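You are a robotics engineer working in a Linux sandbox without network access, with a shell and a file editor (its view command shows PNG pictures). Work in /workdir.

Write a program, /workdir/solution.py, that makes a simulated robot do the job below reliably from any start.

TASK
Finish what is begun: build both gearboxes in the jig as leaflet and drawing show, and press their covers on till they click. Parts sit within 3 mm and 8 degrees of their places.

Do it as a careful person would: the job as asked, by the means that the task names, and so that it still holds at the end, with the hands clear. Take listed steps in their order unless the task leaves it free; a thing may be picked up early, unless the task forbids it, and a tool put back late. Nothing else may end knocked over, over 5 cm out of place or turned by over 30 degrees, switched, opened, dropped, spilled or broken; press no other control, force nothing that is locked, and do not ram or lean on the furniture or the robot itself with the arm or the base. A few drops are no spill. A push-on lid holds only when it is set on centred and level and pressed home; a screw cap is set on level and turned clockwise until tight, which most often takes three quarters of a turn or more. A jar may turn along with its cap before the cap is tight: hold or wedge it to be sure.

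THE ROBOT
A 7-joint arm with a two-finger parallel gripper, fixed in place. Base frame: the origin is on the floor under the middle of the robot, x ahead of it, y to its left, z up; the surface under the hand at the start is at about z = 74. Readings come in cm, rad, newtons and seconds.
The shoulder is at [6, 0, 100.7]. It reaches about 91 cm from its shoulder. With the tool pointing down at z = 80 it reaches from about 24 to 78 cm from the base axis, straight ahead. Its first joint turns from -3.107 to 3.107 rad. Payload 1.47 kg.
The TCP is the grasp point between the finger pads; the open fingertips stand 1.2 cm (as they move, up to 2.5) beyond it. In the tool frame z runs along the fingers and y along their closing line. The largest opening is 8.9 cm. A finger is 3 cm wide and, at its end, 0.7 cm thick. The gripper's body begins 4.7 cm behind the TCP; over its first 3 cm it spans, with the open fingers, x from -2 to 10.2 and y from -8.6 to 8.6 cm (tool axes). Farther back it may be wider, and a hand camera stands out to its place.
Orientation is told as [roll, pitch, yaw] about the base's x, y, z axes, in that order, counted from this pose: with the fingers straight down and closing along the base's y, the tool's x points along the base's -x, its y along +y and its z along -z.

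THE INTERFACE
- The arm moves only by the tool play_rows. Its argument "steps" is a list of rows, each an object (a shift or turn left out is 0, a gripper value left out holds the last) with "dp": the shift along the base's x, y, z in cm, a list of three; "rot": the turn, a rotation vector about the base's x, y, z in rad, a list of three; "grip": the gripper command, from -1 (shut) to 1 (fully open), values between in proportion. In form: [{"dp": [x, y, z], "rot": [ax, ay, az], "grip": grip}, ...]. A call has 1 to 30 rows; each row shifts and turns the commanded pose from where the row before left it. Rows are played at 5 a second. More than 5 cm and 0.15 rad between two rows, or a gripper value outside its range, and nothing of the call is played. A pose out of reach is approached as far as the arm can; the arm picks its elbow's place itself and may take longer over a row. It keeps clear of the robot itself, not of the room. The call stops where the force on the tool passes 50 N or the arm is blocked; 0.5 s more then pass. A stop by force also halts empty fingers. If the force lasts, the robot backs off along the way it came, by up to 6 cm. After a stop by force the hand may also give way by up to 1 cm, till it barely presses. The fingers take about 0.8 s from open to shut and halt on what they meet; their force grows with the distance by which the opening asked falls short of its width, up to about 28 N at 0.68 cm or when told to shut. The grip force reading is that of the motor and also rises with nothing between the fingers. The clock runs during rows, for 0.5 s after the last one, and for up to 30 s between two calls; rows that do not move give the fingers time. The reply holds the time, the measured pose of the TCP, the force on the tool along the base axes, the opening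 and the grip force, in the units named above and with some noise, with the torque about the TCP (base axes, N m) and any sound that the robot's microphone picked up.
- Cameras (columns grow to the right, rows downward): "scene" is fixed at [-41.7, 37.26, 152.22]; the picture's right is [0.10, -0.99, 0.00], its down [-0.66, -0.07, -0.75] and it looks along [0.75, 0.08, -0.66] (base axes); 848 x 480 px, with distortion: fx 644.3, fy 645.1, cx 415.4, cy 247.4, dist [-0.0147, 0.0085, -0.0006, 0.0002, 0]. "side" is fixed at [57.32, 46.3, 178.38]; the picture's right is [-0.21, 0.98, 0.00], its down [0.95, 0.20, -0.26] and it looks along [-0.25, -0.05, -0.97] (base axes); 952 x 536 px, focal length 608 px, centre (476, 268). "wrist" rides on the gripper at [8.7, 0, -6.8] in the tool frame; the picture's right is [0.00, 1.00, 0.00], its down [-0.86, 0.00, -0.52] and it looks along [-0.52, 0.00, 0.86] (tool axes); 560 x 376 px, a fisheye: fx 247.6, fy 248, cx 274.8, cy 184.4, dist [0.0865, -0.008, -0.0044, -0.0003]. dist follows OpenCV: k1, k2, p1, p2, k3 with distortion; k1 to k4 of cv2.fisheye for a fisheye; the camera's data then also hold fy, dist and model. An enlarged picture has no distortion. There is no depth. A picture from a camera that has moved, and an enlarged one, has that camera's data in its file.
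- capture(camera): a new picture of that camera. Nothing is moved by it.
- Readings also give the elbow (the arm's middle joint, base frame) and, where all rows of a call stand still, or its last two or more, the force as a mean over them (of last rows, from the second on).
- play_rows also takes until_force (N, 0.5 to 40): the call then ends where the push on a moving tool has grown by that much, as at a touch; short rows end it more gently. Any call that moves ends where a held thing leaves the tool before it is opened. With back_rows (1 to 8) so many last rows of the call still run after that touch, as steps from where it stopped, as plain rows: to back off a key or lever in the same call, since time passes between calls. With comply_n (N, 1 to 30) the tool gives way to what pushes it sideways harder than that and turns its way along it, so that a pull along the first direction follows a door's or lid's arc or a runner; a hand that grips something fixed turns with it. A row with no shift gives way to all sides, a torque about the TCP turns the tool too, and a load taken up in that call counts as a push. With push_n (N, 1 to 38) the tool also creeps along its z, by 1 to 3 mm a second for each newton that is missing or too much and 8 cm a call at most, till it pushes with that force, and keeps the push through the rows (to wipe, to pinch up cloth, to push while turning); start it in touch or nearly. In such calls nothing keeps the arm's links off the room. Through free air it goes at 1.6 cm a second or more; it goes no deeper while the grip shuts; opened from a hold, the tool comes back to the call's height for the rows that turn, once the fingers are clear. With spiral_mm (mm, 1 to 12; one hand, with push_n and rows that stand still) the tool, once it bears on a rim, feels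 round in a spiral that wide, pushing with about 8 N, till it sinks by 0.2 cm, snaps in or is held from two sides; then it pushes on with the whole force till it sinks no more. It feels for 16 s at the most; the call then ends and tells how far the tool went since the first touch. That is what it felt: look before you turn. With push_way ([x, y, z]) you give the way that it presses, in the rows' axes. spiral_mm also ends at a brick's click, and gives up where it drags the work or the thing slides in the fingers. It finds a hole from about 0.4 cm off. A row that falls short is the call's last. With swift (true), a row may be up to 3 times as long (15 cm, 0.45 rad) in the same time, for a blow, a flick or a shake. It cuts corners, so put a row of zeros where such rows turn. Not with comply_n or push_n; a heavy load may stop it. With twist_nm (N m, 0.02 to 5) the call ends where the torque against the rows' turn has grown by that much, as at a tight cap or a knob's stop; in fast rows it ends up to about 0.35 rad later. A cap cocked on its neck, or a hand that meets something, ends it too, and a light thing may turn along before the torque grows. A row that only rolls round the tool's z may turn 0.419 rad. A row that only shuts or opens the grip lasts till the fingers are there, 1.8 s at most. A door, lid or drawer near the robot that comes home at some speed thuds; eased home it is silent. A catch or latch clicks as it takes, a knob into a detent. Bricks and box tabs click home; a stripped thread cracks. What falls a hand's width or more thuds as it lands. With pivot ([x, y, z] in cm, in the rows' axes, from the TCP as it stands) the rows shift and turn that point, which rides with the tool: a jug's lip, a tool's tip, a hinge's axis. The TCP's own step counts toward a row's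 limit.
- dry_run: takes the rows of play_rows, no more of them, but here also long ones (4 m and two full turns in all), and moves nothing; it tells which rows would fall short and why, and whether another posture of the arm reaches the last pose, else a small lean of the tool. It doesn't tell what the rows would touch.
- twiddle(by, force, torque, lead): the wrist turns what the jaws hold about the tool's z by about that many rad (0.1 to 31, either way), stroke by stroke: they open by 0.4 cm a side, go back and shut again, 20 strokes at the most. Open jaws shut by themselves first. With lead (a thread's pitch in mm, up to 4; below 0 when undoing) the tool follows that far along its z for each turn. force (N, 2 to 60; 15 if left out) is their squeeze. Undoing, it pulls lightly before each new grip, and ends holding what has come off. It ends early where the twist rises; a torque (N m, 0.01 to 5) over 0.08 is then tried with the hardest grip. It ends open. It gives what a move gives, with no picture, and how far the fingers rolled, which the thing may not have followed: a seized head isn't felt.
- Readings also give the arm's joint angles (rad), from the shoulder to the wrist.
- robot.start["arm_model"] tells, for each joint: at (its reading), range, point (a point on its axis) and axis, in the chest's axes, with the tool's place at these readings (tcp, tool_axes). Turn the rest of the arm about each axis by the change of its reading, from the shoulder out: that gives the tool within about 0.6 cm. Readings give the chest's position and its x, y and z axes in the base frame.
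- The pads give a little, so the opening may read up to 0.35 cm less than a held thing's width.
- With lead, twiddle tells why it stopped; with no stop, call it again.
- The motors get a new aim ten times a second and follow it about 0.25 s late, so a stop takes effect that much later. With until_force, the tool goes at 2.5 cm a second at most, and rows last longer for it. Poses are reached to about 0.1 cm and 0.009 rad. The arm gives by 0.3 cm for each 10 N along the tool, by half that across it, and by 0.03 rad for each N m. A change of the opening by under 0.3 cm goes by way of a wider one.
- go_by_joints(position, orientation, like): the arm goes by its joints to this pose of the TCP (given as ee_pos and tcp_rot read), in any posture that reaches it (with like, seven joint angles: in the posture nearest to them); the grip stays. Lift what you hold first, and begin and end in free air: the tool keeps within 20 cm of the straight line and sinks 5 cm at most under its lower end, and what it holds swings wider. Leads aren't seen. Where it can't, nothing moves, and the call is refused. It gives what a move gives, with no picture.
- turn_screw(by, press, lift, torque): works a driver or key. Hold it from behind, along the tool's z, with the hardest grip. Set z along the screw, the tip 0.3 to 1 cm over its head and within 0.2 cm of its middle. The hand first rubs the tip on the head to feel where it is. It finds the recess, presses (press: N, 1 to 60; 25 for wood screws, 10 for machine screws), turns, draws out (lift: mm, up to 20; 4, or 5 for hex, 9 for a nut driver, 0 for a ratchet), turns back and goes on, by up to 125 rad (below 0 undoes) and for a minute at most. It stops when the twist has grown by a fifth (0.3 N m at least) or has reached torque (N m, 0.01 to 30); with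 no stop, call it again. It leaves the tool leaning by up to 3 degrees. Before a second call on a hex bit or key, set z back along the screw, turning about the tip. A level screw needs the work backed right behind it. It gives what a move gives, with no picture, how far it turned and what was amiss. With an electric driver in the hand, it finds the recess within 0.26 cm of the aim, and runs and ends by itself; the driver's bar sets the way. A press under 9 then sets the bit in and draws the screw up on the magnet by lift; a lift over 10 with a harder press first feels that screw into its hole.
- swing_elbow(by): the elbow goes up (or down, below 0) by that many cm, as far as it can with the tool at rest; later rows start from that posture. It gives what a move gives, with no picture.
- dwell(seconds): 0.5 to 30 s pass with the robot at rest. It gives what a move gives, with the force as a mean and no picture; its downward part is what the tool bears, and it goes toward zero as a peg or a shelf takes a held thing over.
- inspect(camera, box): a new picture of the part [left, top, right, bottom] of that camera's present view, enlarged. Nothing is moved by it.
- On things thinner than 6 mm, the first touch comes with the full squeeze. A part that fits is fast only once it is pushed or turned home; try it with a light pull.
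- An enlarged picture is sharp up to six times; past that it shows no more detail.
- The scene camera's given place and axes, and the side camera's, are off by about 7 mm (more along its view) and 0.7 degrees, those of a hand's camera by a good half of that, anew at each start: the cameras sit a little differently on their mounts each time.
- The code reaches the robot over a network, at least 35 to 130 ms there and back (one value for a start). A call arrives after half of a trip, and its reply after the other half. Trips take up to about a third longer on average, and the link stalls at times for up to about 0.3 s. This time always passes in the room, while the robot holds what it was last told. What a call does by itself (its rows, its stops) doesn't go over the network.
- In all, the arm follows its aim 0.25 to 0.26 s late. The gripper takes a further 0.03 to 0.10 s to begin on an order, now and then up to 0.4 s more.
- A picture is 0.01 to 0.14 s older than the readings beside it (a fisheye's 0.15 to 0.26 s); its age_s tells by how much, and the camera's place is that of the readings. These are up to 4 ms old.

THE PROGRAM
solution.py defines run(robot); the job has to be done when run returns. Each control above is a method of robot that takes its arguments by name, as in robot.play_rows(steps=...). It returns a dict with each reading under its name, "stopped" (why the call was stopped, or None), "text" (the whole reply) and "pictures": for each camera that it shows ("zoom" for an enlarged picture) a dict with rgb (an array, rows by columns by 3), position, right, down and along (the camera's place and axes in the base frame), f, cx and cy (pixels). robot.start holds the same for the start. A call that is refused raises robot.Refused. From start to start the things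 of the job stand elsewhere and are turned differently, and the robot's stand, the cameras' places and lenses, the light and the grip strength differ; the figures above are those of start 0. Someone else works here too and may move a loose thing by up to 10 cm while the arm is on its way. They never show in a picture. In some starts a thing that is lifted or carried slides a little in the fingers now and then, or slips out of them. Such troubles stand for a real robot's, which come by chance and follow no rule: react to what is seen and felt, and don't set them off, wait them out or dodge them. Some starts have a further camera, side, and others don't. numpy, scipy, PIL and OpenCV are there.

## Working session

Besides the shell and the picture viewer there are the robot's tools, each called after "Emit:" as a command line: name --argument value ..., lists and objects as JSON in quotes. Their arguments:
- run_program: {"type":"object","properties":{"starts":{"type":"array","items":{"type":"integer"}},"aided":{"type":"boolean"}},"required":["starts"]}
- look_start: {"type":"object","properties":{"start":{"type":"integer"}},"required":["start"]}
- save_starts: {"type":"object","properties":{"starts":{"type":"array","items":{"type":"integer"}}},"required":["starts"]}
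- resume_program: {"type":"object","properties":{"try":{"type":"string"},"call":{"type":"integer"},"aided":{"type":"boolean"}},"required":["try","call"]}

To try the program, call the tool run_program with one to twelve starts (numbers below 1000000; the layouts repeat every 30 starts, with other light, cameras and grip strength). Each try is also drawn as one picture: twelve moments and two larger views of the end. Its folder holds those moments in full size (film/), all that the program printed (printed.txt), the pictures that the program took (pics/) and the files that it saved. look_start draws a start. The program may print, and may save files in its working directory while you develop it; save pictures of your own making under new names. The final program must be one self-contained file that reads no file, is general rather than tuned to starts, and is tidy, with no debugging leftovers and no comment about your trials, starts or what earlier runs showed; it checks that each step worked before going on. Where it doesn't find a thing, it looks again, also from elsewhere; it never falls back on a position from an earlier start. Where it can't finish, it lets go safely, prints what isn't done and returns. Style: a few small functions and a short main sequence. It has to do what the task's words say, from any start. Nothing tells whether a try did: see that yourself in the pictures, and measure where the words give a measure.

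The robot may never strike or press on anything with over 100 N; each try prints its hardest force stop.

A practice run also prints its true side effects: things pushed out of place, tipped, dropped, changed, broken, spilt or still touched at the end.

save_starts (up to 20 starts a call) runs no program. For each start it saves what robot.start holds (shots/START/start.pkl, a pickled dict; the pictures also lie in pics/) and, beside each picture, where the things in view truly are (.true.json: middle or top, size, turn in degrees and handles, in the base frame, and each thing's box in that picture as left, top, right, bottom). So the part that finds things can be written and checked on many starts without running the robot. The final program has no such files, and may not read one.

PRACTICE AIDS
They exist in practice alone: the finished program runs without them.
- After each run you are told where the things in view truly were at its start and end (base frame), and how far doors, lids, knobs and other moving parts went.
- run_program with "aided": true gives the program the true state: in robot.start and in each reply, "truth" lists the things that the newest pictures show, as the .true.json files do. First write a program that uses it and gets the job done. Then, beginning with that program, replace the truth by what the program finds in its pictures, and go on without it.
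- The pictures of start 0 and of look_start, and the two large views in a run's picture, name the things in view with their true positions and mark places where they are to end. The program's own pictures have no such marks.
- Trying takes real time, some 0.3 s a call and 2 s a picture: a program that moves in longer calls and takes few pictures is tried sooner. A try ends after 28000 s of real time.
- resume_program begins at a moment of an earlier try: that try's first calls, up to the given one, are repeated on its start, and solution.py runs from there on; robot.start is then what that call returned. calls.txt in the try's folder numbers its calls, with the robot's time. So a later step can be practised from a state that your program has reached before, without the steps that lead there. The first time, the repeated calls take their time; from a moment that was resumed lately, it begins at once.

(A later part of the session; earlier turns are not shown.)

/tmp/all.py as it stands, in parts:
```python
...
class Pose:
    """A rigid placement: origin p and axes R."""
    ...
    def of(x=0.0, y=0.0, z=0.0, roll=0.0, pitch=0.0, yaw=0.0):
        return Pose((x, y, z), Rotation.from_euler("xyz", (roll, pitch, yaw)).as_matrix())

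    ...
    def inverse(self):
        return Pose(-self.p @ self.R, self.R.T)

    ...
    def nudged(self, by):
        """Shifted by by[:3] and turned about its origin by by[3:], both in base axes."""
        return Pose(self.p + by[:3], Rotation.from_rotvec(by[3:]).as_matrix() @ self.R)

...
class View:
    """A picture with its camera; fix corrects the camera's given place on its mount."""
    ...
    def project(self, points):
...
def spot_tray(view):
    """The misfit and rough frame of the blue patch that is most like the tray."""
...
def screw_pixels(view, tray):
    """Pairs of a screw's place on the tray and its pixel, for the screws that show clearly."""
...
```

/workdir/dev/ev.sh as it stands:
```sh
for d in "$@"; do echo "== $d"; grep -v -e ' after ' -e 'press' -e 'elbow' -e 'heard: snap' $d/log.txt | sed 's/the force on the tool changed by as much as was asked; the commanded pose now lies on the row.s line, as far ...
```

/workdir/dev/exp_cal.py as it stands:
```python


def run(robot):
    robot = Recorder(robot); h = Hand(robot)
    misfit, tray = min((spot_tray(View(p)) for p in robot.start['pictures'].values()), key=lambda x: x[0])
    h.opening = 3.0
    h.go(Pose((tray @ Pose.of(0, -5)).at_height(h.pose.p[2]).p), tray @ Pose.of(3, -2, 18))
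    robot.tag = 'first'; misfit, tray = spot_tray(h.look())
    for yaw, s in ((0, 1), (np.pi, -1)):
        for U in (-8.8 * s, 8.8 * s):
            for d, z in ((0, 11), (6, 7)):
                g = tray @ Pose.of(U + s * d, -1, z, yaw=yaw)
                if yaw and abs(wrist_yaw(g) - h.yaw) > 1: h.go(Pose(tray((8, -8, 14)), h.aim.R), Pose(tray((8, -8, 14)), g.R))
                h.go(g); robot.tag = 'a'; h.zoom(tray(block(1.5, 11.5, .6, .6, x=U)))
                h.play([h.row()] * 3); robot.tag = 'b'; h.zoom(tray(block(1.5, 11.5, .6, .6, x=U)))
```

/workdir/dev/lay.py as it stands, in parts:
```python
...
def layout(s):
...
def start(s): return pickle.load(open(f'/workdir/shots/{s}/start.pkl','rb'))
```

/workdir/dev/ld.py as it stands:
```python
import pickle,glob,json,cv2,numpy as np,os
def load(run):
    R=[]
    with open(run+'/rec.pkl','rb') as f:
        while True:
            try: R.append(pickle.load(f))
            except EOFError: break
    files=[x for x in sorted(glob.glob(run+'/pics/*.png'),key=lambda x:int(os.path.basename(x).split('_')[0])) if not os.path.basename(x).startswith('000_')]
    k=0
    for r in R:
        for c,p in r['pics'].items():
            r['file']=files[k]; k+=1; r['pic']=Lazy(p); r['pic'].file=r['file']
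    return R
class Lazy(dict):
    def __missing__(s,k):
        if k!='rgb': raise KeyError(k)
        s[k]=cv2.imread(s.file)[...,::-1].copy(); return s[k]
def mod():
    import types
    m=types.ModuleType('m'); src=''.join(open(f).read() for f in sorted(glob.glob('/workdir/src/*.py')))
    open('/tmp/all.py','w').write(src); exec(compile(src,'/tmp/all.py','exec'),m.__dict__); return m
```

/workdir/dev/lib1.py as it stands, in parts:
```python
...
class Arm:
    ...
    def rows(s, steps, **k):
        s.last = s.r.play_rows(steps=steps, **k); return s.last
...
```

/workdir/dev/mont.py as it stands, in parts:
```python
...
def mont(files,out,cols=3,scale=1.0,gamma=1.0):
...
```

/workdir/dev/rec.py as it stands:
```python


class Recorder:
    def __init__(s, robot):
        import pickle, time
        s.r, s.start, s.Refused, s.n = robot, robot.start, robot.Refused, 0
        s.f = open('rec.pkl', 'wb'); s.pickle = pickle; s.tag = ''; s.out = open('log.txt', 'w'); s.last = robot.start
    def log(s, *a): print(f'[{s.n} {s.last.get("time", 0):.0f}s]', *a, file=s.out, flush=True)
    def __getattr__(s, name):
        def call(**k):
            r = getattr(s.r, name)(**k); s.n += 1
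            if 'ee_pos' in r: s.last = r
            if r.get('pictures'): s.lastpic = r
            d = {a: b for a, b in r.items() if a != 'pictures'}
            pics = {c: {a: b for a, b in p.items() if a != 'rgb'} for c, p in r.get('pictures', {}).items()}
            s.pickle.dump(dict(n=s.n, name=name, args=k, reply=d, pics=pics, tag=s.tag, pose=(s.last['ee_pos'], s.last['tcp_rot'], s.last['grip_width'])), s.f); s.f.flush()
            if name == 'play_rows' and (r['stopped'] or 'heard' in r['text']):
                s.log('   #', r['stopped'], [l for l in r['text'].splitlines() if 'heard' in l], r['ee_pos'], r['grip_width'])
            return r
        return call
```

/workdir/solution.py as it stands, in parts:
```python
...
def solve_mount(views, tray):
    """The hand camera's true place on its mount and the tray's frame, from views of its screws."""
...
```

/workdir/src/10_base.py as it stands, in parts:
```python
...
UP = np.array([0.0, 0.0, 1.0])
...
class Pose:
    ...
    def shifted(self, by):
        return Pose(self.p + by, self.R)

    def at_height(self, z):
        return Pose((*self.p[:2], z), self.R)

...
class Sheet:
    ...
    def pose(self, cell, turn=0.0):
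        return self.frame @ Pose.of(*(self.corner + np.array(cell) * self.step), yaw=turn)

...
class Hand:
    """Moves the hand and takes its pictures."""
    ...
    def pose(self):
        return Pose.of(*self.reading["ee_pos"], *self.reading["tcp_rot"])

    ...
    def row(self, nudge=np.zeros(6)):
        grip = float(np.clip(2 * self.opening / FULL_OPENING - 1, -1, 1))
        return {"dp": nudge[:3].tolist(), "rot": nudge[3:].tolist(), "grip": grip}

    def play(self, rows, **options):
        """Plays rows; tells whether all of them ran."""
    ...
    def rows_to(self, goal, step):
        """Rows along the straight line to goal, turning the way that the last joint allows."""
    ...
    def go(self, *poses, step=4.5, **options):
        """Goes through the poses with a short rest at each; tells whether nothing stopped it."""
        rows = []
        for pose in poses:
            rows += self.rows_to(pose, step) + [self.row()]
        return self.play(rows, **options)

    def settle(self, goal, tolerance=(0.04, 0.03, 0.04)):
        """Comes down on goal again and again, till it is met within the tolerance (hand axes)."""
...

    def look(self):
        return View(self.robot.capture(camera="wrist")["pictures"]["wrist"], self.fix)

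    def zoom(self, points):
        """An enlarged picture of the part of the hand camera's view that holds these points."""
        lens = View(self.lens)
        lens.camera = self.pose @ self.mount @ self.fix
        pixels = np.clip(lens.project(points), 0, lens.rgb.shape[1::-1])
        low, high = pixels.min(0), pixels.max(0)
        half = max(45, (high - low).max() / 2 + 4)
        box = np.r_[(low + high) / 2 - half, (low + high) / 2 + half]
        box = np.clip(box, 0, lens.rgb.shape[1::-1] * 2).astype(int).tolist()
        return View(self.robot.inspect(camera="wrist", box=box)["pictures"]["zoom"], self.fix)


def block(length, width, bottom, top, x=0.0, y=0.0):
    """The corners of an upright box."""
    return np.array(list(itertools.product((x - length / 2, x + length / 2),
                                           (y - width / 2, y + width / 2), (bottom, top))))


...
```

Emit:
run_program --starts '[9,27,24]'

```text
start 9: the program ran to its end; ended at 31 s after 35 calls; force stops 0; side effects: none; picture: runs/013_start9/film.png
truly, at the start (base frame, cm): housing half middle [43.0, 44.3, 75.4], turned -45.0 degrees; can motor middle [34.9, 64.2, 74.8], turned -59.0 degrees; crown wheel middle [26.0, 66.8, 75.6], turned -45.0 degrees; stop pawl middle [29.1, 63.7, 75.5], turned -45.0 degrees; step wheel middle [32.2, 60.6, 75.6], turned -45.0 degrees; cam wheel middle [35.3, 57.5, 75.6], turned -45.0 degrees; slide rack middle [68.8, 22.0, 74.3], turned 158.0 degrees; housing half middle [39.9, 41.2, 75.4], turned -45.0 degrees; can motor middle [25.8, 42.7, 74.8], turned 114.0 degrees; crown wheel middle [22.4, 63.3, 75.6], turned -45.0 degrees; stop pawl middle [25.5, 60.2, 75.5], turned -45.0 degrees; step wheel middle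 [28.6, 57.1, 75.6], turned -45.0 degrees; cam wheel middle [31.8, 53.9, 75.6], turned -45.0 degrees; slide rack middle [60.2, 20.8, 74.3], turned 162.0 degrees; housing cover middle [33.4, 34.3, 74.5], turned 158.0 degrees; housing cover middle [49.8, 25.7, 74.5], turned -25.0 degrees
truly, at the end (base frame, cm): housing half middle [43.0, 44.3, 75.4], turned -45.0 degrees; can motor middle [34.9, 64.2, 74.8], turned -59.0 degrees; crown wheel middle [26.0, 66.8, 75.6], turned -45.0 degrees; stop pawl middle [29.1, 63.7, 75.5], turned -45.0 degrees; step wheel middle [32.2, 60.6, 75.6], turned -45.0 degrees; cam wheel middle [35.3, 57.5, 75.6], turned -45.0 degrees; slide rack middle [68.8, 22.0, 74.3], turned 158.0 degrees; housing half middle [39.9, 41.2, 75.4], turned -45.0 degrees; can motor middle [25.8, 42.7, 74.8], turned 114.0 degrees; crown wheel middle [22.4, 63.3, 75.6], turned -45.0 degrees; stop pawl middle [25.5, 60.2, 75.5], turned -45.0 degrees; step wheel middle [28.6, 57.1, 75.6], turned -45.0 degrees; cam wheel middle [31.8, 53.9, 75.6], turned -45.0 degrees; slide rack middle [60.2, 20.8, 74.3], turned 162.0 degrees; housing cover middle [33.4, 34.3, 74.5], turned 158.0 degrees; housing cover middle [49.8, 25.7, 74.5], turned -25.0 degrees

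start 27: the program ran to its end; ended at 31 s after 35 calls; force stops 0; side effects: none; picture: runs/013_start27/film.png
truly, at the start (base frame, cm): housing half middle [46.5, 40.8, 75.4], turned -45.0 degrees; can motor middle [32.6, 26.5, 74.8], turned -103.0 degrees; crown wheel middle [29.5, 63.3, 75.6], turned -45.0 degrees; stop pawl middle [32.6, 60.2, 75.5], turned -45.0 degrees; step wheel middle [35.7, 57.1, 75.6], turned -45.0 degrees; cam wheel middle [38.8, 54.0, 75.6], turned -45.0 degrees; slide rack middle [47.5, 48.1, 74.3], turned -173.0 degrees; housing half middle [43.4, 37.7, 75.4], turned -45.0 degrees; can motor middle [60.8, 39.3, 74.8], turned -47.0 degrees; crown wheel middle [26.0, 59.8, 75.6], turned -45.0 degrees; stop pawl middle [29.1, 56.6, 75.5], turned -45.0 degrees; step wheel middle [32.2, 53.5, 75.6], turned -45.0 degrees; cam wheel middle [35.3, 50.4, 75.6], turned -45.0 degrees; slide rack middle [37.6, 30.2, 74.3], turned 84.0 degrees; housing cover middle [57.5, 27.2, 74.5], turned -61.0 degrees; housing cover middle [63.0, 12.4, 74.5], turned -37.0 degrees
truly, at the end (base frame, cm): housing half middle [46.5, 40.8, 75.4], turned -45.0 degrees; can motor middle [32.6, 26.5, 74.8], turned -103.0 degrees; crown wheel middle [29.5, 63.3, 75.6], turned -45.0 degrees; stop pawl middle [32.6, 60.2, 75.5], turned -45.0 degrees; step wheel middle [35.7, 57.1, 75.6], turned -45.0 degrees; cam wheel middle [38.8, 54.0, 75.6], turned -45.0 degrees; slide rack middle [47.5, 48.1, 74.3], turned -173.0 degrees; housing half middle [43.4, 37.7, 75.4], turned -45.0 degrees; can motor middle [60.8, 39.3, 74.8], turned -47.0 degrees; crown wheel middle [26.0, 59.8, 75.6], turned -45.0 degrees; stop pawl middle [29.1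, 56.6, 75.5], turned -45.0 degrees; step wheel middle [32.2, 53.5, 75.6], turned -45.0 degrees; cam wheel middle [35.3, 50.4, 75.6], turned -45.0 degrees; slide rack middle [37.6, 30.2, 74.3], turned 84.0 degrees; housing cover middle [57.5, 27.2, 74.5], turned -61.0 degrees; housing cover middle [63.0, 12.4, 74.5], turned -37.0 degrees

start 24: the program ran to its end; ended at 39 s after 36 calls; force stops 0; side effects: none; picture: runs/013_start24/film.png
truly, at the start (base frame, cm): housing half middle [57.2, 30.2, 75.4], turned -45.0 degrees; can motor middle [43.7, 28.6, 74.8], turned -2.0 degrees; crown wheel middle [40.1, 52.7, 75.6], turned -45.0 degrees; stop pawl middle [43.2, 49.6, 75.5], turned -45.0 degrees; step wheel middle [46.3, 46.4, 75.6], turned -45.0 degrees; cam wheel middle [49.4, 43.3, 75.6], turned -45.0 degrees; slide rack middle [58.0, 1.9, 74.3], turned -81.0 degrees; housing half middle [54.0, 27.0, 75.4], turned -45.0 degrees; can motor middle [56.3, 43.2, 74.8], turned -134.0 degrees; crown wheel middle [36.6, 49.1, 75.6], turned -45.0 degrees; stop pawl middle [39.7, 46.0, 75.5], turned -45.0 degrees; step wheel middle [42.8, 42.9, 75.6], turned -45.0 degrees; cam wheel middle [45.9, 39.8, 75.6], turned -45.0 degrees; slide rack middle [74.6, 7.7, 74.3], turned 118.0 degrees; housing cover middle [60.2, 14.1, 74.5], turned -135.0 degrees; housing cover middle [47.8, 16.8, 74.5], turned -99.0 degrees
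truly, at the end (base frame, cm): housing half middle [57.2, 30.2, 75.4], turned -45.0 degrees; can motor middle [43.7, 28.6, 74.8], turned -2.0 degrees; crown wheel middle [40.1, 52.7, 75.6], turned -45.0 degrees; stop pawl middle [43.2, 49.6, 75.5], turned -45.0 degrees; step wheel middle [46.3, 46.4, 75.6], turned -45.0 degrees; cam wheel middle [49.4, 43.3, 75.6], turned -45.0 degrees; slide rack middle [58.0, 1.9, 74.3], turned -81.0 degrees; housing half middle [54.0, 27.0, 75.4], turned -45.0 degrees; can motor middle [56.3, 43.2, 74.8], turned -134.0 degrees; crown wheel middle [36.6, 49.1, 75.6], turned -45.0 degrees; stop pawl middle [39.7, 46.0, 75.5], turned -45.0 degrees; step wheel middle [42.8, 42.9, 75.6], turned -45.0 degrees; cam wheel middle [45.9, 39.8, 75.6], turned -45.0 degrees; slide rack middle [74.6, 7.7, 74.3], turned 118.0 degrees; housing cover middle [60.2, 14.1, 74.5], turned -135.0 degrees; housing cover middle [47.8, 16.8, 74.5], turned -99.0 degrees
```

```bash
cd /workdir && cat > dev/t_cal2.py <<'E'
import sys; sys.path.insert(0,'dev')
from ld import *; from mont import mont; from lay import *
from scipy.optimize import least_squares
np.set_printoptions(precision=2,suppress=True,linewidth=200)
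m=mod(); ims=[]
for s in (9,27,24):
  R=load(f'runs/013_start{s}'); T,J,yaw,u,v=layout(s)
  mis,tray=m.spot_tray(m.View([r for r in R if 'file' in r][0]['pic']))
  jig=m.Pose.of(*J[:2],74,yaw=np.radians(yaw))
  for tag in 'ab':
    V=[m.View(r['pic']) for r in R if 'file' in r and r['tag']==tag]
    S=[(i,w,a,b) for i,w in enumerate(V) for a,b in m.screw_pixels(w,tray)]
    def f(x):
        fix=m.Pose().nudged(x[:6]); tr=tray@m.Pose.of(x[6],x[7],yaw=x[10])
        return np.concatenate([(m.View(w.picture,fix).project(tr(a*[1+x[8]/8.8,1+x[9]/4.9,1]))-b)/w.focal[0]*np.linalg.norm(tr(a)-w.camera.p)*10 for i,w,a,b in S])
    r=least_squares(f,np.zeros(11)); x=r.x; tr=tray@m.Pose.of(x[6],x[7],yaw=x[10])
    print(s,tag,len(S),x[:3],x[3:6]*1000,x[8:10],'rms',r.fun.std().round(3),jig.inverse()(tr.p),np.degrees(tr.yaw).round(2))
    if tag=='b': print('   ',[(i,*e.round(2).tolist()) for (i,w,a,b),e in zip(S,r.fun.reshape(-1,2))])
  P=[r for r in R if 'file' in r][1:]
  print([ (np.array(a['pic']['position'])-b['pic']['position']).round(2).tolist() for a,b in zip(P[::2],P[1::2])], P[0]['pic'].keys(),P[0]['pic']['age_s'] if 'age_s' in P[0]['pic'] else '')
E
python3 dev/t_cal2.py
```

```text
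9 a 16 [ 0.   -0.27  0.08] [-0.72  6.25  6.24] [-0.05  0.1 ] rms 0.561 [-21.34   3.44   0.  ] -45.09
9 b 16 [ 0.21 -0.4   0.38] [-7.21 -4.    3.03] [-0.01  0.02] rms 0.102 [-21.36   3.42   0.  ] -45.02
    [(0, -0.06, -0.05), (0, 0.09, -0.01), (1, 0.12, -0.13), (1, 0.03, -0.15), (2, -0.04, 0.12), (2, 0.02, 0.13), (3, -0.15, 0.05), (3, -0.0, 0.13), (4, -0.24, -0.02), (4, -0.06, -0.01), (5, 0.04, 0.11), (5, 0.09, 0.22), (6, 0.06, -0.09), (6, 0.11, -0.06), (7, -0.0, -0.13), (7, -0.02, -0.1)]
[[-0.01, 0.0, 0.0], [0.01, 0.0, 0.04], [0.01, -0.03, -0.01], [0.0, -0.01, -0.02], [0.02, 0.02, -0.01], [-0.01, 0.01, -0.02], [-0.01, 0.02, 0.01], [-0.01, 0.01, -0.03]] dict_keys(['position', 'right', 'down', 'along', 'f', 'cx', 'cy', 'age_s', 'rgb']) 0.192
27 a 16 [ 0.    0.01 -0.47] [7.01 0.81 4.69] [-0.    0.03] rms 0.356 [-21.32   3.52   0.  ] -44.88
27 b 16 [ 0.11 -0.04 -0.44] [ 6.16 -5.56  4.87] [0.   0.03] rms 0.109 [-21.31   3.54   0.  ] -44.99
    [(0, -0.23, 0.06), (0, -0.05, 0.04), (1, 0.14, -0.08), (1, 0.11, -0.13), (2, -0.14, -0.05), (2, -0.03, -0.02), (3, 0.08, 0.09), (3, 0.08, 0.13), (4, 0.16, -0.05), (4, 0.21, -0.07), (5, -0.2, 0.11), (5, -0.11, 0.13), (6, -0.0, 0.04), (6, -0.0, 0.06), (7, -0.07, -0.14), (7, 0.04, -0.12)]
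[[-0.04, 0.02, -0.02], [0.02, -0.02, 0.0], [0.01, -0.02, 0.0], [0.01, -0.01, -0.02], [0.02, 0.02, 0.0], [-0.01, 0.01, -0.01], [-0.02, 0.02, 0.01], [-0.01, 0.01, 0.01]] dict_keys(['position', 'right', 'down', 'along', 'f', 'cx', 'cy', 'age_s', 'rgb']) 0.188
24 a 16 [-0.18 -0.19  0.14] [-5.47  2.55  3.84] [0.02 0.1 ] rms 0.681 [-21.4    3.39   0.  ] -44.97
24 b 16 [-0.   -0.14  0.47] [ 2.09 -6.49  2.28] [-0.  0.] rms 0.096 [-21.37   3.38   0.  ] -45.02
    [(0, -0.06, -0.12), (0, 0.06, 0.04), (1, -0.02, -0.03), (1, 0.17, 0.03), (2, -0.04, -0.14), (2, 0.03, -0.05), (3, -0.05, 0.07), (3, -0.1, 0.18), (4, -0.14, 0.01), (4, 0.02, 0.04), (5, -0.04, -0.1), (5, 0.01, 0.16), (6, -0.03, 0.1), (6, 0.06, 0.13), (7, 0.04, -0.24), (7, 0.07, -0.09)]
[[-0.04, 0.03, 0.0], [0.0, -0.01, 0.01], [0.01, -0.01, 0.0], [-0.04, 0.02, -0.01], [0.02, 0.03, 0.01], [0.03, 0.0, 0.0], [0.02, -0.01, 0.0], [-0.02, 0.03, -0.02]] dict_keys(['position', 'right', 'down', 'along', 'f', 'cx', 'cy', 'age_s', 'rgb']) 0.241
```

```bash
cd /workdir
python3 - <<'E'
s=open('src/10_base.py').read()
s=s.replace('''    def look(self):
        return''','''    def look(self):
        self.reading = self.robot.dwell(seconds=0.5)
        return''')
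s=s.replace('''holds these points."""
        lens =''','''holds these points."""
        self.reading = self.robot.dwell(seconds=1)
        lens =''')
open('src/10_base.py','w').write(s)
E
cat > dev/exp_drop.py <<'E'


def run(robot):
    np.set_printoptions(precision=2, suppress=True, linewidth=200)
    import pickle
    truth = robot.start['truth']; robot = Recorder(robot); h = Hand(robot); L = robot.log
    misfit, tray = min((spot_tray(View(p)) for p in robot.start['pictures'].values()), key=lambda x: x[0])
    h.opening = 3.0
    h.go(Pose((tray @ Pose.of(0, -5)).at_height(h.pose.p[2]).p), tray @ Pose.of(3, -2, 18))
    robot.tag = 'first'; misfit, tray = spot_tray(h.look()); V = []; robot.tag = 'cal'
    for yaw, s in ((np.pi, -1), (0, 1)):
        h.go(Pose(tray((8, -8, 14)), h.aim.R), tray @ Pose.of(8, -8, 14, yaw=yaw))
        for U in (-8.8 * s, 8.8 * s):
            for d, z in ((0, 11), (6, 7)):
                h.go(tray @ Pose.of(U + s * d, -1, z, yaw=yaw)); V.append(h.zoom(tray(block(1.5, 11.5, .6, .6, x=U))))
    h.fix, tray = solve_mount(V, tray); pickle.dump((h.fix.p, h.fix.R, tray.p, tray.R), open('cal.pkl', 'wb'))
    robot.tag = 'over'
    for x in (-12, 10, 32, 50): h.go(tray @ Pose.of(x, -8, 18)); h.look()
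    def views(c, tag):
        robot.tag = tag
        for x, y, z in ((8.7, 0, 5.5), (1, 0, 6), (6, -7, 5.5)):
            h.go(Pose(c, tray.R) @ Pose.of(x, y, z)); h.zoom(c + block(3, 3, -1, 1))
    rng = np.random.default_rng(int(tray.p[0] * 100))
    W = list(zip(('crown wheel', 'stop pawl', 'step wheel', 'cam wheel'), (-6.6, -2.2, 2.2, 6.6)))
    for name, u in W: views(tray((u, -2.5, 1.6)), 'fork ' + name)
    jig = tray @ Pose.of(21.38, -3.54)
    spots = [tray((-4.4, -.5, 0)), tray((4.5, 0, 0)), tray((12, -1, 0)), tray((-3, -8, 0)), tray((5, -8, 0)), jig((-2, 2.2, 0)), jig((1, -2, 0)), jig((-4, 0, 0))]
    jobs = [(n, u, v) for n, u in W for v in (-2.5, 2.5)]; order = rng.permutation(8)
    for (name, u, v), k in zip(jobs, order):
        g = tray @ Pose.of(u, v, 1.6 - .5 + 2.49); h.opening = 3
        h.go(g.at_height(83), g.shifted(UP)); h.go(g, step=.5, until_force=6); h.settle(g)
        h.opening = 1.8; h.play([h.row()] * 5); h.go(g.shifted(UP), step=.5); h.go(g.at_height(80.5))
        a = Pose(spots[k], tray.R).at_height(80.5); rows = h.rows_to(a, 3); h.opening = 2.8
        rows[-1]['grip'] = h.row()['grip']; h.play(rows + [h.row()] * 5); h.go(a.at_height(88)); robot.tag = 'where'; h.look()
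        T = [t for t in robot.lastpic['truth'] if t['name'] == name]
        if not T: L(name, k, 'not seen'); continue
        t = min(T, key=lambda t: np.linalg.norm(np.array(t['centre'][:2]) - a.p[:2]))
        L(name, k, tray.inverse()(spots[k]), '->', tray.inverse()(t['centre']), 'yaw', t['yaw'] - round(np.degrees(tray.yaw)), 'tilt', t['tilt'])
        views(np.array(t['centre']), 'drop ' + name)
E
cat src/*.py dev/rec.py dev/exp_drop.py > solution.py
```

```text
(no output)
```

Emit:
run_program --starts '[2,4,13,19]' --aided true

```text
start 2: the program ran to its end; ended at 320 s after 261 calls; force stops 0; side effects: none; picture: runs/014_start2/film.png
truly, at the start (base frame, cm): housing half middle [43.0, 37.2, 75.4], turned -45.0 degrees; can motor middle [23.2, 30.1, 74.8], turned -24.0 degrees; crown wheel middle [26.0, 59.7, 75.6], turned -45.0 degrees; stop pawl middle [29.1, 56.6, 75.5], turned -45.0 degrees; step wheel middle [32.2, 53.5, 75.6], turned -45.0 degrees; cam wheel middle [35.3, 50.4, 75.6], turned -45.0 degrees; slide rack middle [47.0, 41.3, 74.3], turned 100.0 degrees; housing half middle [39.9, 34.1, 75.4], turned -45.0 degrees; can motor middle [30.8, 40.5, 74.8], turned -40.0 degrees; crown wheel middle [22.4, 56.2, 75.6], turned -45.0 degrees; stop pawl middle [25.5, 53.1, 75.5], turned -45.0 degrees; step wheel middle [28.6, 50.0, 75.6], turned -45.0 degrees; cam wheel middle [31.8, 46.9, 75.6], turned -45.0 degrees; slide rack middle [29.9, 34.3, 74.3], turned -164.0 degrees; housing cover middle [53.8, 10.4, 74.5], turned -111.0 degrees; housing cover middle [43.5, 15.4, 74.5], turned 16.0 degrees
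truly, at the end (base frame, cm): housing half middle [43.0, 37.2, 75.4], turned -45.0 degrees; can motor middle [23.2, 30.1, 74.8], turned -24.0 degrees; crown wheel middle [23.9, 42.5, 74.5], turned -26.0 degrees; stop pawl middle [37.5, 43.5, 74.4], turned 13.0 degrees; step wheel middle [32.1, 50.0, 75.2], turned -46.0 degrees; cam wheel middle [19.0, 47.6, 74.6], turned -126.0 degrees; slide rack middle [47.0, 41.3, 74.3], turned 100.0 degrees; housing half middle [39.9, 34.1, 75.4], turned -45.0 degrees; can motor middle [30.8, 40.5, 74.8], turned -40.0 degrees; crown wheel middle [40.6, 40.3, 76.0], turned -36.0 degrees; stop pawl middle [25.5, 53.0, 75.5], turned -47.0 degrees; step wheel middle [39.9, 37.6, 76.6], turned -42.0 degrees; slide rack middle [29.9, 34.3, 74.3], turned -164.0 degrees; housing cover middle [53.8, 10.4, 74.5], turned -111.0 degrees; housing cover middle [43.5, 15.4, 74.5], turned 16.0 degrees; gearbox leaflet middle [45.8, 70.3, 87.3], turned -45.0 degrees

start 4: the program ran to its end; ended at 302 s after 255 calls; force stops 0; side effects: none; picture: runs/014_start4/film.png
truly, at the start (base frame, cm): housing half middle [46.8, -9.1, 75.4], turned -90.0 degrees; can motor middle [45.6, 25.0, 74.8], turned -118.0 degrees; crown wheel middle [50.6, 18.9, 75.6], turned -90.0 degrees; stop pawl middle [50.6, 14.5, 75.5], turned -90.0 degrees; step wheel middle [50.6, 10.1, 75.6], turned -90.0 degrees; cam wheel middle [50.6, 5.7, 75.6], turned -90.0 degrees; slide rack middle [53.3, -39.9, 74.3], turned -114.0 degrees; housing half middle [42.4, -9.1, 75.4], turned -90.0 degrees; can motor middle [56.9, 7.7, 74.8], turned -153.0 degrees; crown wheel middle [45.6, 18.9, 75.6], turned -90.0 degrees; stop pawl middle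 [45.6, 14.5, 75.5], turned -90.0 degrees; step wheel middle [45.6, 10.1, 75.6], turned -90.0 degrees; cam wheel middle [45.6, 5.7, 75.6], turned -90.0 degrees; slide rack middle [33.1, -37.7, 74.3], turned 6.0 degrees; housing cover middle [42.6, -22.8, 74.5], turned 152.0 degrees; housing cover middle [54.1, -19.4, 74.5], turned 70.0 degrees
truly, at the end (base frame, cm): housing half middle [46.7, -9.1, 75.4], turned -90.0 degrees; can motor middle [45.6, 25.0, 74.8], turned -118.0 degrees; crown wheel middle [42.5, -10.7, 76.0], turned 29.0 degrees; stop pawl middle [44.9, -3.6, 76.3], turned -59.0 degrees; step wheel middle [51.2, 6.7, 75.2], turned -86.0 degrees; cam wheel middle [46.6, -4.3, 75.8], turned -51.0 degrees; slide rack middle [53.3, -39.9, 74.3], turned -114.0 degrees; housing half middle [42.4, -9.1, 75.4], turned -90.0 degrees; can motor middle [56.9, 7.7, 74.8], turned -153.0 degrees; crown wheel middle [44.9, 1.8, 74.5], turned -45.0 degrees; stop pawl middle [46.1, 8.2, 74.9], turned -96.0 degrees; step wheel middle [47.9, 16.5, 75.2], turned 56.0 degrees; cam wheel middle [41.3, 16.4, 74.6], turned 41.0 degrees; slide rack middle [33.1, -37.7, 74.3], turned 6.0 degrees; housing cover middle [42.6, -22.8, 74.5], turned 152.0 degrees; housing cover middle [54.1, -19.4, 74.5], turned 70.0 degrees

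start 13: the program ran to its end; ended at 314 s after 251 calls; force stops 0; side effects: none; picture: runs/014_start13/film.png
truly, at the start (base frame, cm): housing half middle [46.5, 40.8, 75.4], turned -45.0 degrees; can motor middle [40.4, 48.7, 74.8], turned 31.0 degrees; crown wheel middle [29.5, 63.3, 75.6], turned -45.0 degrees; stop pawl middle [32.6, 60.2, 75.5], turned -45.0 degrees; step wheel middle [35.7, 57.1, 75.6], turned -45.0 degrees; cam wheel middle [38.8, 54.0, 75.6], turned -45.0 degrees; slide rack middle [64.2, 11.6, 74.3], turned 140.0 degrees; housing half middle [43.4, 37.7, 75.4], turned -45.0 degrees; can motor middle [34.8, 35.7, 74.8], turned 57.0 degrees; crown wheel middle [26.0, 59.8, 75.6], turned -45.0 degrees; stop pawl middle [29.1, 56.6, 75.5], turned -45.0 degrees; step wheel middle [32.2, 53.5, 75.6], turned -45.0 degrees; cam wheel middle [35.3, 50.4, 75.6], turned -45.0 degrees; slide rack middle [52.2, 18.8, 74.3], turned -63.0 degrees; housing cover middle [43.6, 25.9, 74.5], turned 176.0 degrees; housing cover middle [61.3, 30.6, 74.5], turned 88.0 degrees
truly, at the end (base frame, cm): housing half middle [46.6, 40.8, 75.4], turned -45.0 degrees; can motor middle [40.4, 48.7, 74.8], turned 31.0 degrees; crown wheel middle [42.3, 47.1, 74.5], turned 16.0 degrees; stop pawl middle [29.2, 47.1, 74.4], turned -9.0 degrees; step wheel middle [29.9, 60.8, 75.2], turned 158.0 degrees; cam wheel middle [39.9, 58.5, 74.6], turned -116.0 degrees; slide rack middle [64.2, 11.6, 74.3], turned 140.0 degrees; housing half middle [43.4, 37.7, 75.4], turned -45.0 degrees; can motor middle [34.8, 35.7, 74.8], turned 57.0 degrees; crown wheel middle [32.5, 47.5, 74.5], turned -75.0 degrees; stop pawl middle [44.5, 43.3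, 75.9], turned -76.0 degrees; step wheel middle [24.5, 54.7, 74.6], turned 134.0 degrees; cam wheel middle [43.0, 37.7, 76.0], turned -57.0 degrees; slide rack middle [52.2, 18.8, 74.3], turned -63.0 degrees; housing cover middle [43.6, 25.9, 74.5], turned 176.0 degrees; housing cover middle [61.3, 30.6, 74.5], turned 88.0 degrees

start 19: the program ran to its end; ended at 311 s after 250 calls; force stops 0; side effects: none; picture: runs/014_start19/film.png
truly, at the start (base frame, cm): housing half middle [39.5, 40.8, 75.4], turned -45.0 degrees; can motor middle [25.2, 42.0, 74.8], turned -29.0 degrees; crown wheel middle [22.4, 63.3, 75.6], turned -45.0 degrees; stop pawl middle [25.5, 60.2, 75.5], turned -45.0 degrees; step wheel middle [28.6, 57.1, 75.6], turned -45.0 degrees; cam wheel middle [31.8, 53.9, 75.6], turned -45.0 degrees; slide rack middle [31.0, 30.8, 74.3], turned 85.0 degrees; housing half middle [36.4, 37.7, 75.4], turned -45.0 degrees; can motor middle [43.7, 47.2, 74.8], turned 143.0 degrees; crown wheel middle [18.9, 59.7, 75.6], turned -45.0 degrees; stop pawl middle [22.0, 56.6, 75.5], turned -45.0 degrees; step wheel middle [25.1, 53.5, 75.6], turned -45.0 degrees; cam wheel middle [28.2, 50.4, 75.6], turned -45.0 degrees; slide rack middle [54.8, 12.8, 74.3], turned 46.0 degrees; housing cover middle [21.8, 35.0, 74.5], turned 99.0 degrees; housing cover middle [60.8, 5.7, 74.5], turned 23.0 degrees
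truly, at the end (base frame, cm): housing half middle [39.5, 40.8, 75.4], turned -45.0 degrees; can motor middle [25.2, 42.0, 74.8], turned -29.0 degrees; crown wheel middle [17.3, 56.3, 74.8], turned -57.0 degrees; stop pawl middle [28.8, 55.8, 74.9], turned 88.0 degrees; step wheel middle [27.7, 60.1, 75.2], turned 5.0 degrees; cam wheel middle [14.3, 50.8, 74.6], turned -38.0 degrees; slide rack middle [31.0, 30.8, 74.3], turned 85.0 degrees; housing half middle [36.4, 37.7, 75.4], turned -45.0 degrees; can motor middle [43.7, 47.2, 74.8], turned 143.0 degrees; crown wheel middle [33.7, 46.8, 74.5], turned 17.0 degrees; stop pawl middle [21.5, 48.1, 74.3], turned -63.0 degrees; step wheel middle [37.4, 43.1, 75.7], turned -117.0 degrees; cam wheel middle [36.2, 44.0, 75.8], turned -141.0 degrees; slide rack middle [54.8, 12.8, 74.3], turned 46.0 degrees; housing cover middle [21.8, 35.0, 74.5], turned 99.0 degrees; housing cover middle [60.8, 5.7, 74.5], turned 23.0 degrees
```

```bash
cd /workdir && for s in 2 4 13 19; do grep -v '#' runs/014_start$s/log.txt | sed 's/^[^]]*]//' ; done | cut -c1-110; python3 - <<'E'
import sys; sys.path.insert(0,'dev')
from ld import *; from mont import mont
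R=load('runs/014_start4')
P=[r for r in R if 'file' in r]
mont([r['file'] for r in P if r['tag'].startswith('fork')],'v/a.jpg',6,0.55,0.8)
mont([r['file'] for r in P if r['tag'].startswith('drop')],'v/b.jpg',6,0.45,0.8)
E
```

```text
 crown wheel 5 [19.38 -1.34  0.  ] -> [17.55 -0.81  2.  ] yaw 9.0 tilt 140
 crown wheel 4 [ 5. -8.  0.] -> [  4.19 -11.06   0.5 ] yaw 19.0 tilt 68
 stop pawl 0 [-4.4 -0.5  0. ] -> [-2.11 -2.5   1.5 ] yaw -2.0 tilt 90
 stop pawl 2 [12. -1.  0.] -> [13.1  -0.74  0.4 ] yaw 58.0 tilt 90
 step wheel 7 [17.38 -3.54  0.  ] -> [18.97 -3.21  2.6 ] yaw 3.0 tilt 90
 step wheel 1 [4.5 0.  0. ] -> [4.75 0.68 1.2 ] yaw 7.0 tilt 62
 cam wheel 6 [22.38 -5.54  0.  ] -> [20.03 -5.69  2.  ] yaw -6.0 tilt 135
 cam wheel 3 [-3. -8.  0.] -> [ -2.89 -10.92   0.6 ] yaw -81.0 tilt 65
 crown wheel 2 [12. -1.  0.] -> [10.57 -3.03  0.5 ] yaw 45.0 tilt 68
 crown wheel 6 [22.38 -5.54  0.  ] -> [23.07 -5.42  2.  ] yaw 119.0 tilt 140
 stop pawl 4 [ 5. -8.  0.] -> [ 4.17 -1.83  0.9 ] yaw -6.0 tilt 108
 stop pawl 7 [17.38 -3.54  0.  ] -> [15.97 -3.03  2.3 ] yaw 31.0 tilt 108
 step wheel 0 [-4.4 -0.5  0. ] -> [-4.14 -0.04  1.2 ] yaw 146.0 tilt 118
 step wheel 1 [4.5 0.  0. ] -> [5.76 3.97 1.2 ] yaw 0.0 tilt 118
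 cam wheel 3 [-3. -8.  0.] -> [-4.03 -6.64  0.6 ] yaw 131.0 tilt 65
 cam wheel 5 [19.38 -1.34  0.  ] -> [16.67 -1.33  1.8 ] yaw 39.0 tilt 90
 crown wheel 7 [17.38 -3.54  0.  ] -> [ 6.77 -6.39  0.5 ] yaw -30.0 tilt 68
 crown wheel 2 [12. -1.  0.] -> [13.98  0.25  0.5 ] yaw 61.0 tilt 68
 stop pawl 5 [19.38 -1.34  0.  ] -> [18.22 -0.88  1.9 ] yaw -31.0 tilt 85
 stop pawl 4 [ 5. -8.  0.] -> [ 4.72 -9.01  0.4 ] yaw 36.0 tilt 90
 step wheel 3 [-3. -8.  0.] -> [-3.98 -6.96  0.6 ] yaw 179.0 tilt 90
 step wheel 0 [-4.4 -0.5  0. ] -> [-4.48  1.18  1.2 ] yaw 203.0 tilt 118
 cam wheel 6 [22.38 -5.54  0.  ] -> [21.12 -5.9   2.  ] yaw -12.0 tilt 135
 cam wheel 1 [4.5 0.  0. ] -> [4.22 6.62 0.6 ] yaw -71.0 tilt 65
 crown wheel 2 [12. -1.  0.] -> [13.01 -1.06  0.5 ] yaw 62.0 tilt 68
 crown wheel 0 [-4.4 -0.5  0. ] -> [-5.09 -5.87  0.8 ] yaw -8.0 tilt 46
 stop pawl 4 [ 5. -8.  0.] -> [ 3.47 -8.77  0.3 ] yaw -18.0 tilt 108
 stop pawl 1 [4.5 0.  0. ] -> [3.25 1.2  0.9 ] yaw 133.0 tilt 108
 step wheel 5 [19.38 -1.34  0.  ] -> [17.89 -1.13  1.7 ] yaw -75.0 tilt 118
 step wheel 6 [22.38 -5.54  0.  ] -> [17.89 -1.13  1.7 ] yaw -75.0 tilt 118
 cam wheel 7 [17.38 -3.54  0.  ] -> [16.76 -1.27  1.8 ] yaw -96.0 tilt 90
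 cam wheel 3 [-3. -8.  0.] -> [ -3.53 -11.95   0.6 ] yaw 7.0 tilt 65
```

View /workdir/v/a.jpg

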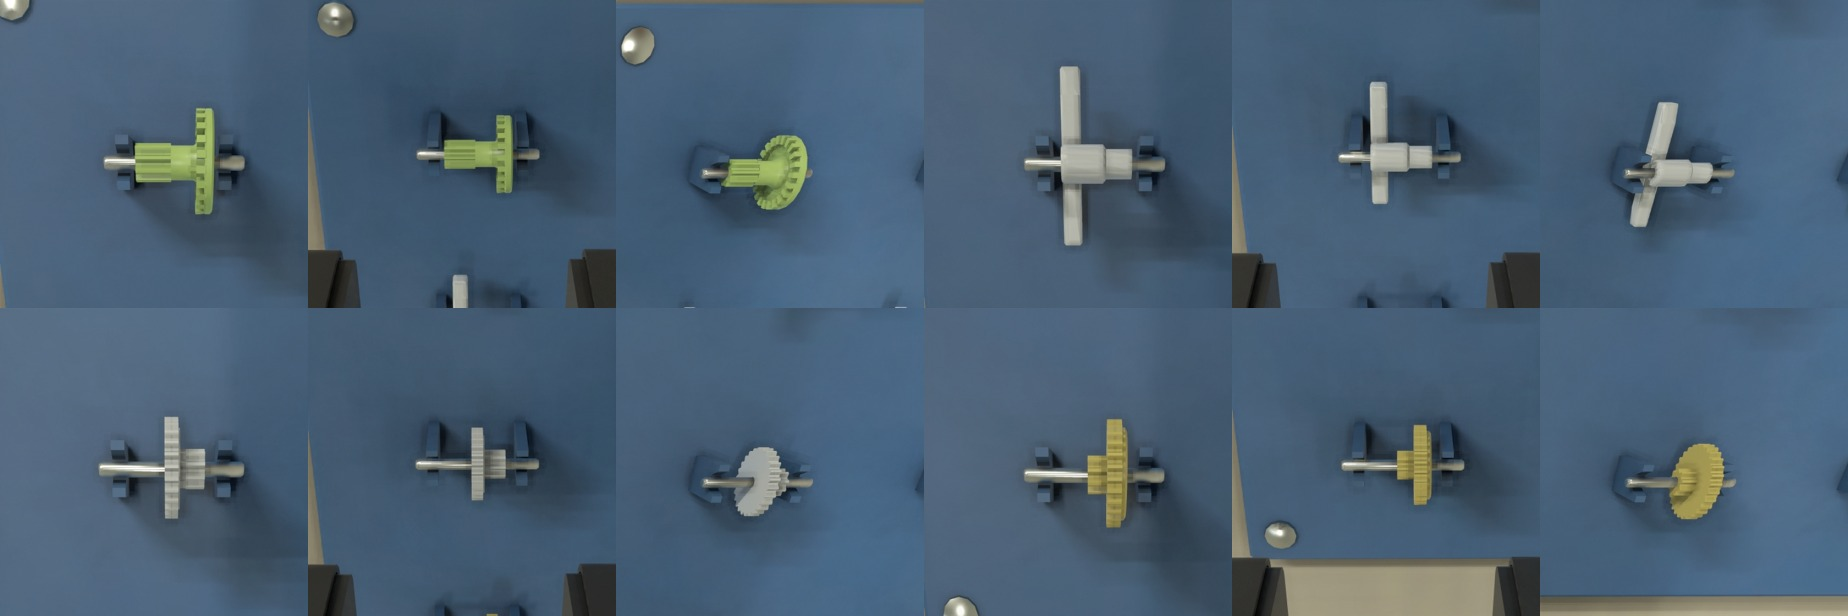

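View /workdir/v/b.jpg

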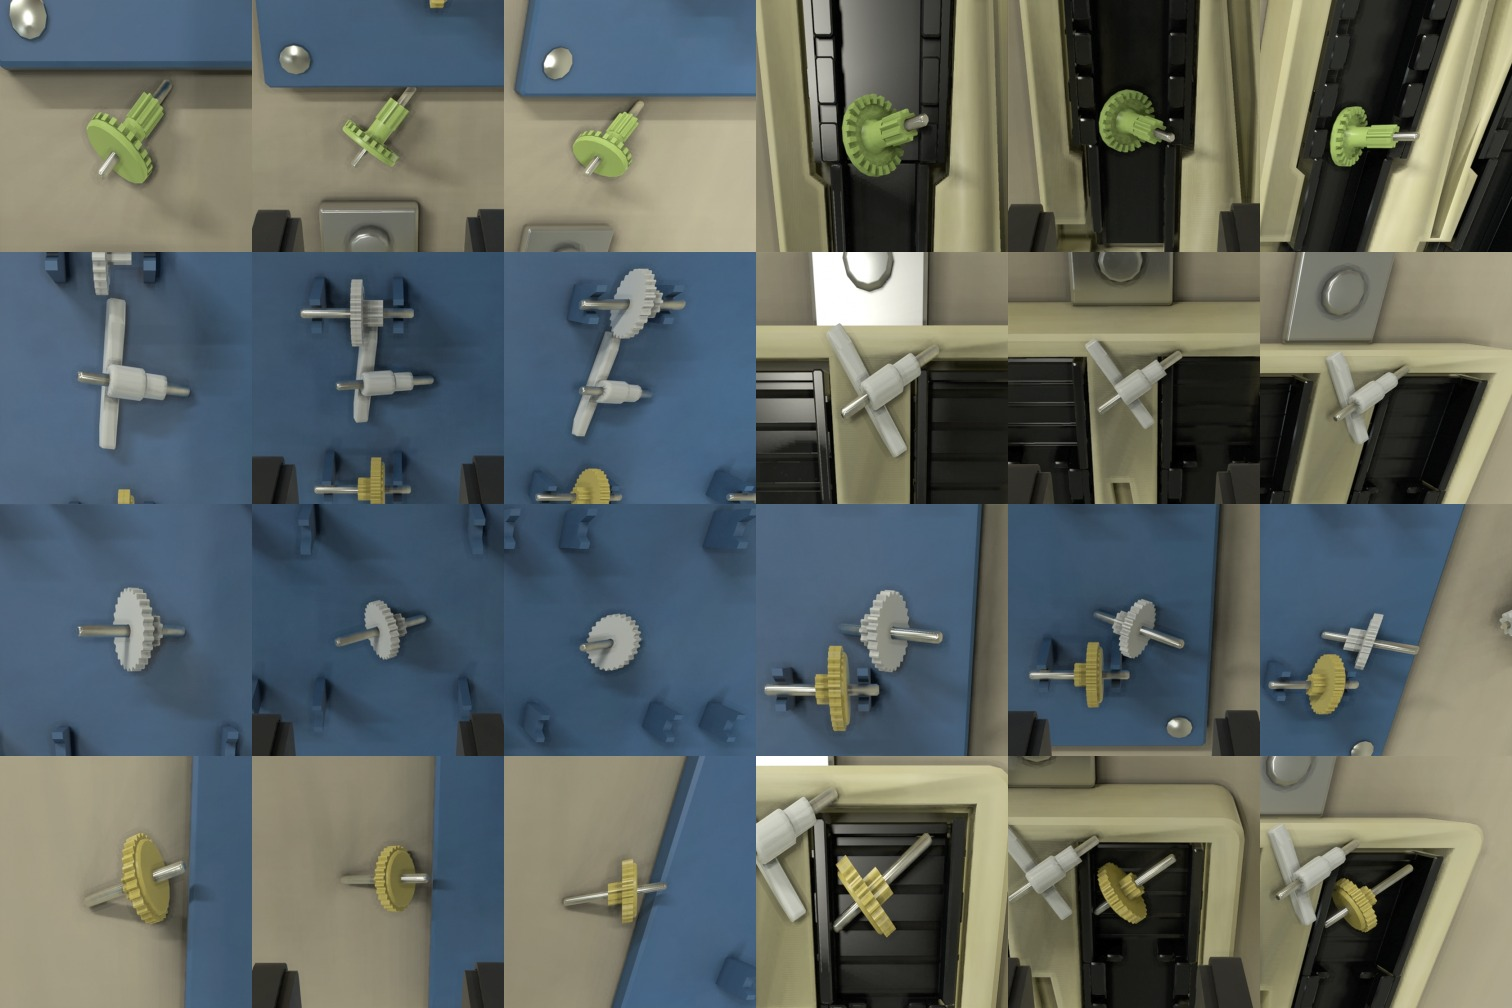

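```bash
cd /workdir
cat > src/15_models.py <<'E'


# ---------------------------------------------------------------- the things

def box(x, y, z):
    """The corners of a box, from its spans."""
    return np.array(list(itertools.product(x, y, z)), float)


def drum(diameter, span, axis=1, flats=9.0):
    """The corners of a cylinder round the x or y axis, cut flat above and below."""
    angles = np.linspace(0, 2 * np.pi, 16, endpoint=False)
    ring = diameter / 2 * np.c_[np.cos(angles), np.sin(angles)]
    ring[:, 1] = np.clip(ring[:, 1], -flats / 2, flats / 2)
    return np.vstack([np.insert(ring, axis, end, axis=1) for end in span])


def axle(*gap):
    return [("steel", drum(0.18, (-1.1, gap[0]))), ("steel", drum(0.18, (gap[1], 1.1)))]


SHAPES = {
    "can motor": [("blue", drum(1.94, (-1.38, -0.95), 0, 1.5)), ("blue", drum(0.9, (-1.58, -1.38), 0)),
                  ("grey", drum(1.94, (-0.95, 0.95), 0, 1.5)), ("white", drum(0.55, (1.15, 1.58), 0))],
    "crown wheel": [("green", drum(1.4, (0.37, 0.6))), ("green", drum(0.5, (-0.6, 0.37))), *axle(-0.6, 0.6)],
    "stop pawl": [("white", drum(0.5, (-0.5, 0.15))), ("white", drum(0.4, (0.15, 0.58))),
                  ("white", box((-1.25, 1.15), (-0.5, -0.23), (-0.55, -0.25))), *axle(-0.5, 0.58)],
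    "step wheel": [("white", drum(1.3, (-0.1, 0.1))), ("white", drum(0.5, (0.1, 0.5))), *axle(-0.1, 0.5)],
    "cam wheel": [("yellow", drum(1.42, (0.2, 0.48))), ("yellow", drum(0.5, (-0.08, 0.2))), *axle(-0.08, 0.48)],
    "slide rack": [("grey", box((-2.3, 1.9), (-0.075, 0.595), (-0.3, 0.15))),
                   ("white", box((1.9, 2.3), (-0.05, 0.57), (-0.3, 0.15))),
                   ("grey", box((1.15, 1.85), (-0.6, -0.075), (-0.3, 0.3)))],
    "housing cover": [("black", box((-5.7, 2.08), (-1.3, 1.3), (-0.5, 0.5))),
                      ("black", box((2.08, 5.7), (-1.0, 1.0), (-0.5, 0.5)))],
}
E
cat > dev/ov.py <<'E'
import cv2,numpy as np
def overlay(m,view,shape,pose,scale=1,crop=None,img=None):
    im=view.rgb[...,::-1].copy() if img is None else img
    if scale!=1 and img is None: im=cv2.resize(im,None,fx=scale,fy=scale,interpolation=cv2.INTER_CUBIC)
    for c,v in shape:
        p=(view.project(pose(v))+.5)*scale-.5
        cv2.polylines(im,[cv2.convexHull((p*16).astype(np.int32))],True,(0,0,255),1,cv2.LINE_AA,4)
    if crop:
        c=(view.project(pose.p)+.5)*scale; im=cv2.getRectSubPix(im,(crop,crop),(float(round(c[0])),float(round(c[1]))))
    return im
def cal(m,run):
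    import pickle; a=pickle.load(open(run+'/cal.pkl','rb')); return m.Pose(a[0],a[1]),m.Pose(a[2],a[3])
E
python3 - <<'E'
import sys; sys.path.insert(0,'dev')
from ld import *; from mont import mont; from ov import *
m=mod(); run='runs/014_start4'; R=load(run); fix,tray=cal(m,run); ims=[]
for name,u in zip(('crown wheel','stop pawl','step wheel','cam wheel'),(-6.6,-2.2,2.2,6.6)):
    for r in [r for r in R if 'file' in r and r['tag']=='fork '+name]:
        ims.append(overlay(m,m.View(r['pic'],fix),m.SHAPES[name],tray@m.Pose.of(u,-2.5,1.6),1,380))
mont([ims[i] for i in (0,2,3,4,5,6,8,9,11,1)],'v/a.jpg',5,1,0.8)
E
```

```text
(no output)
```

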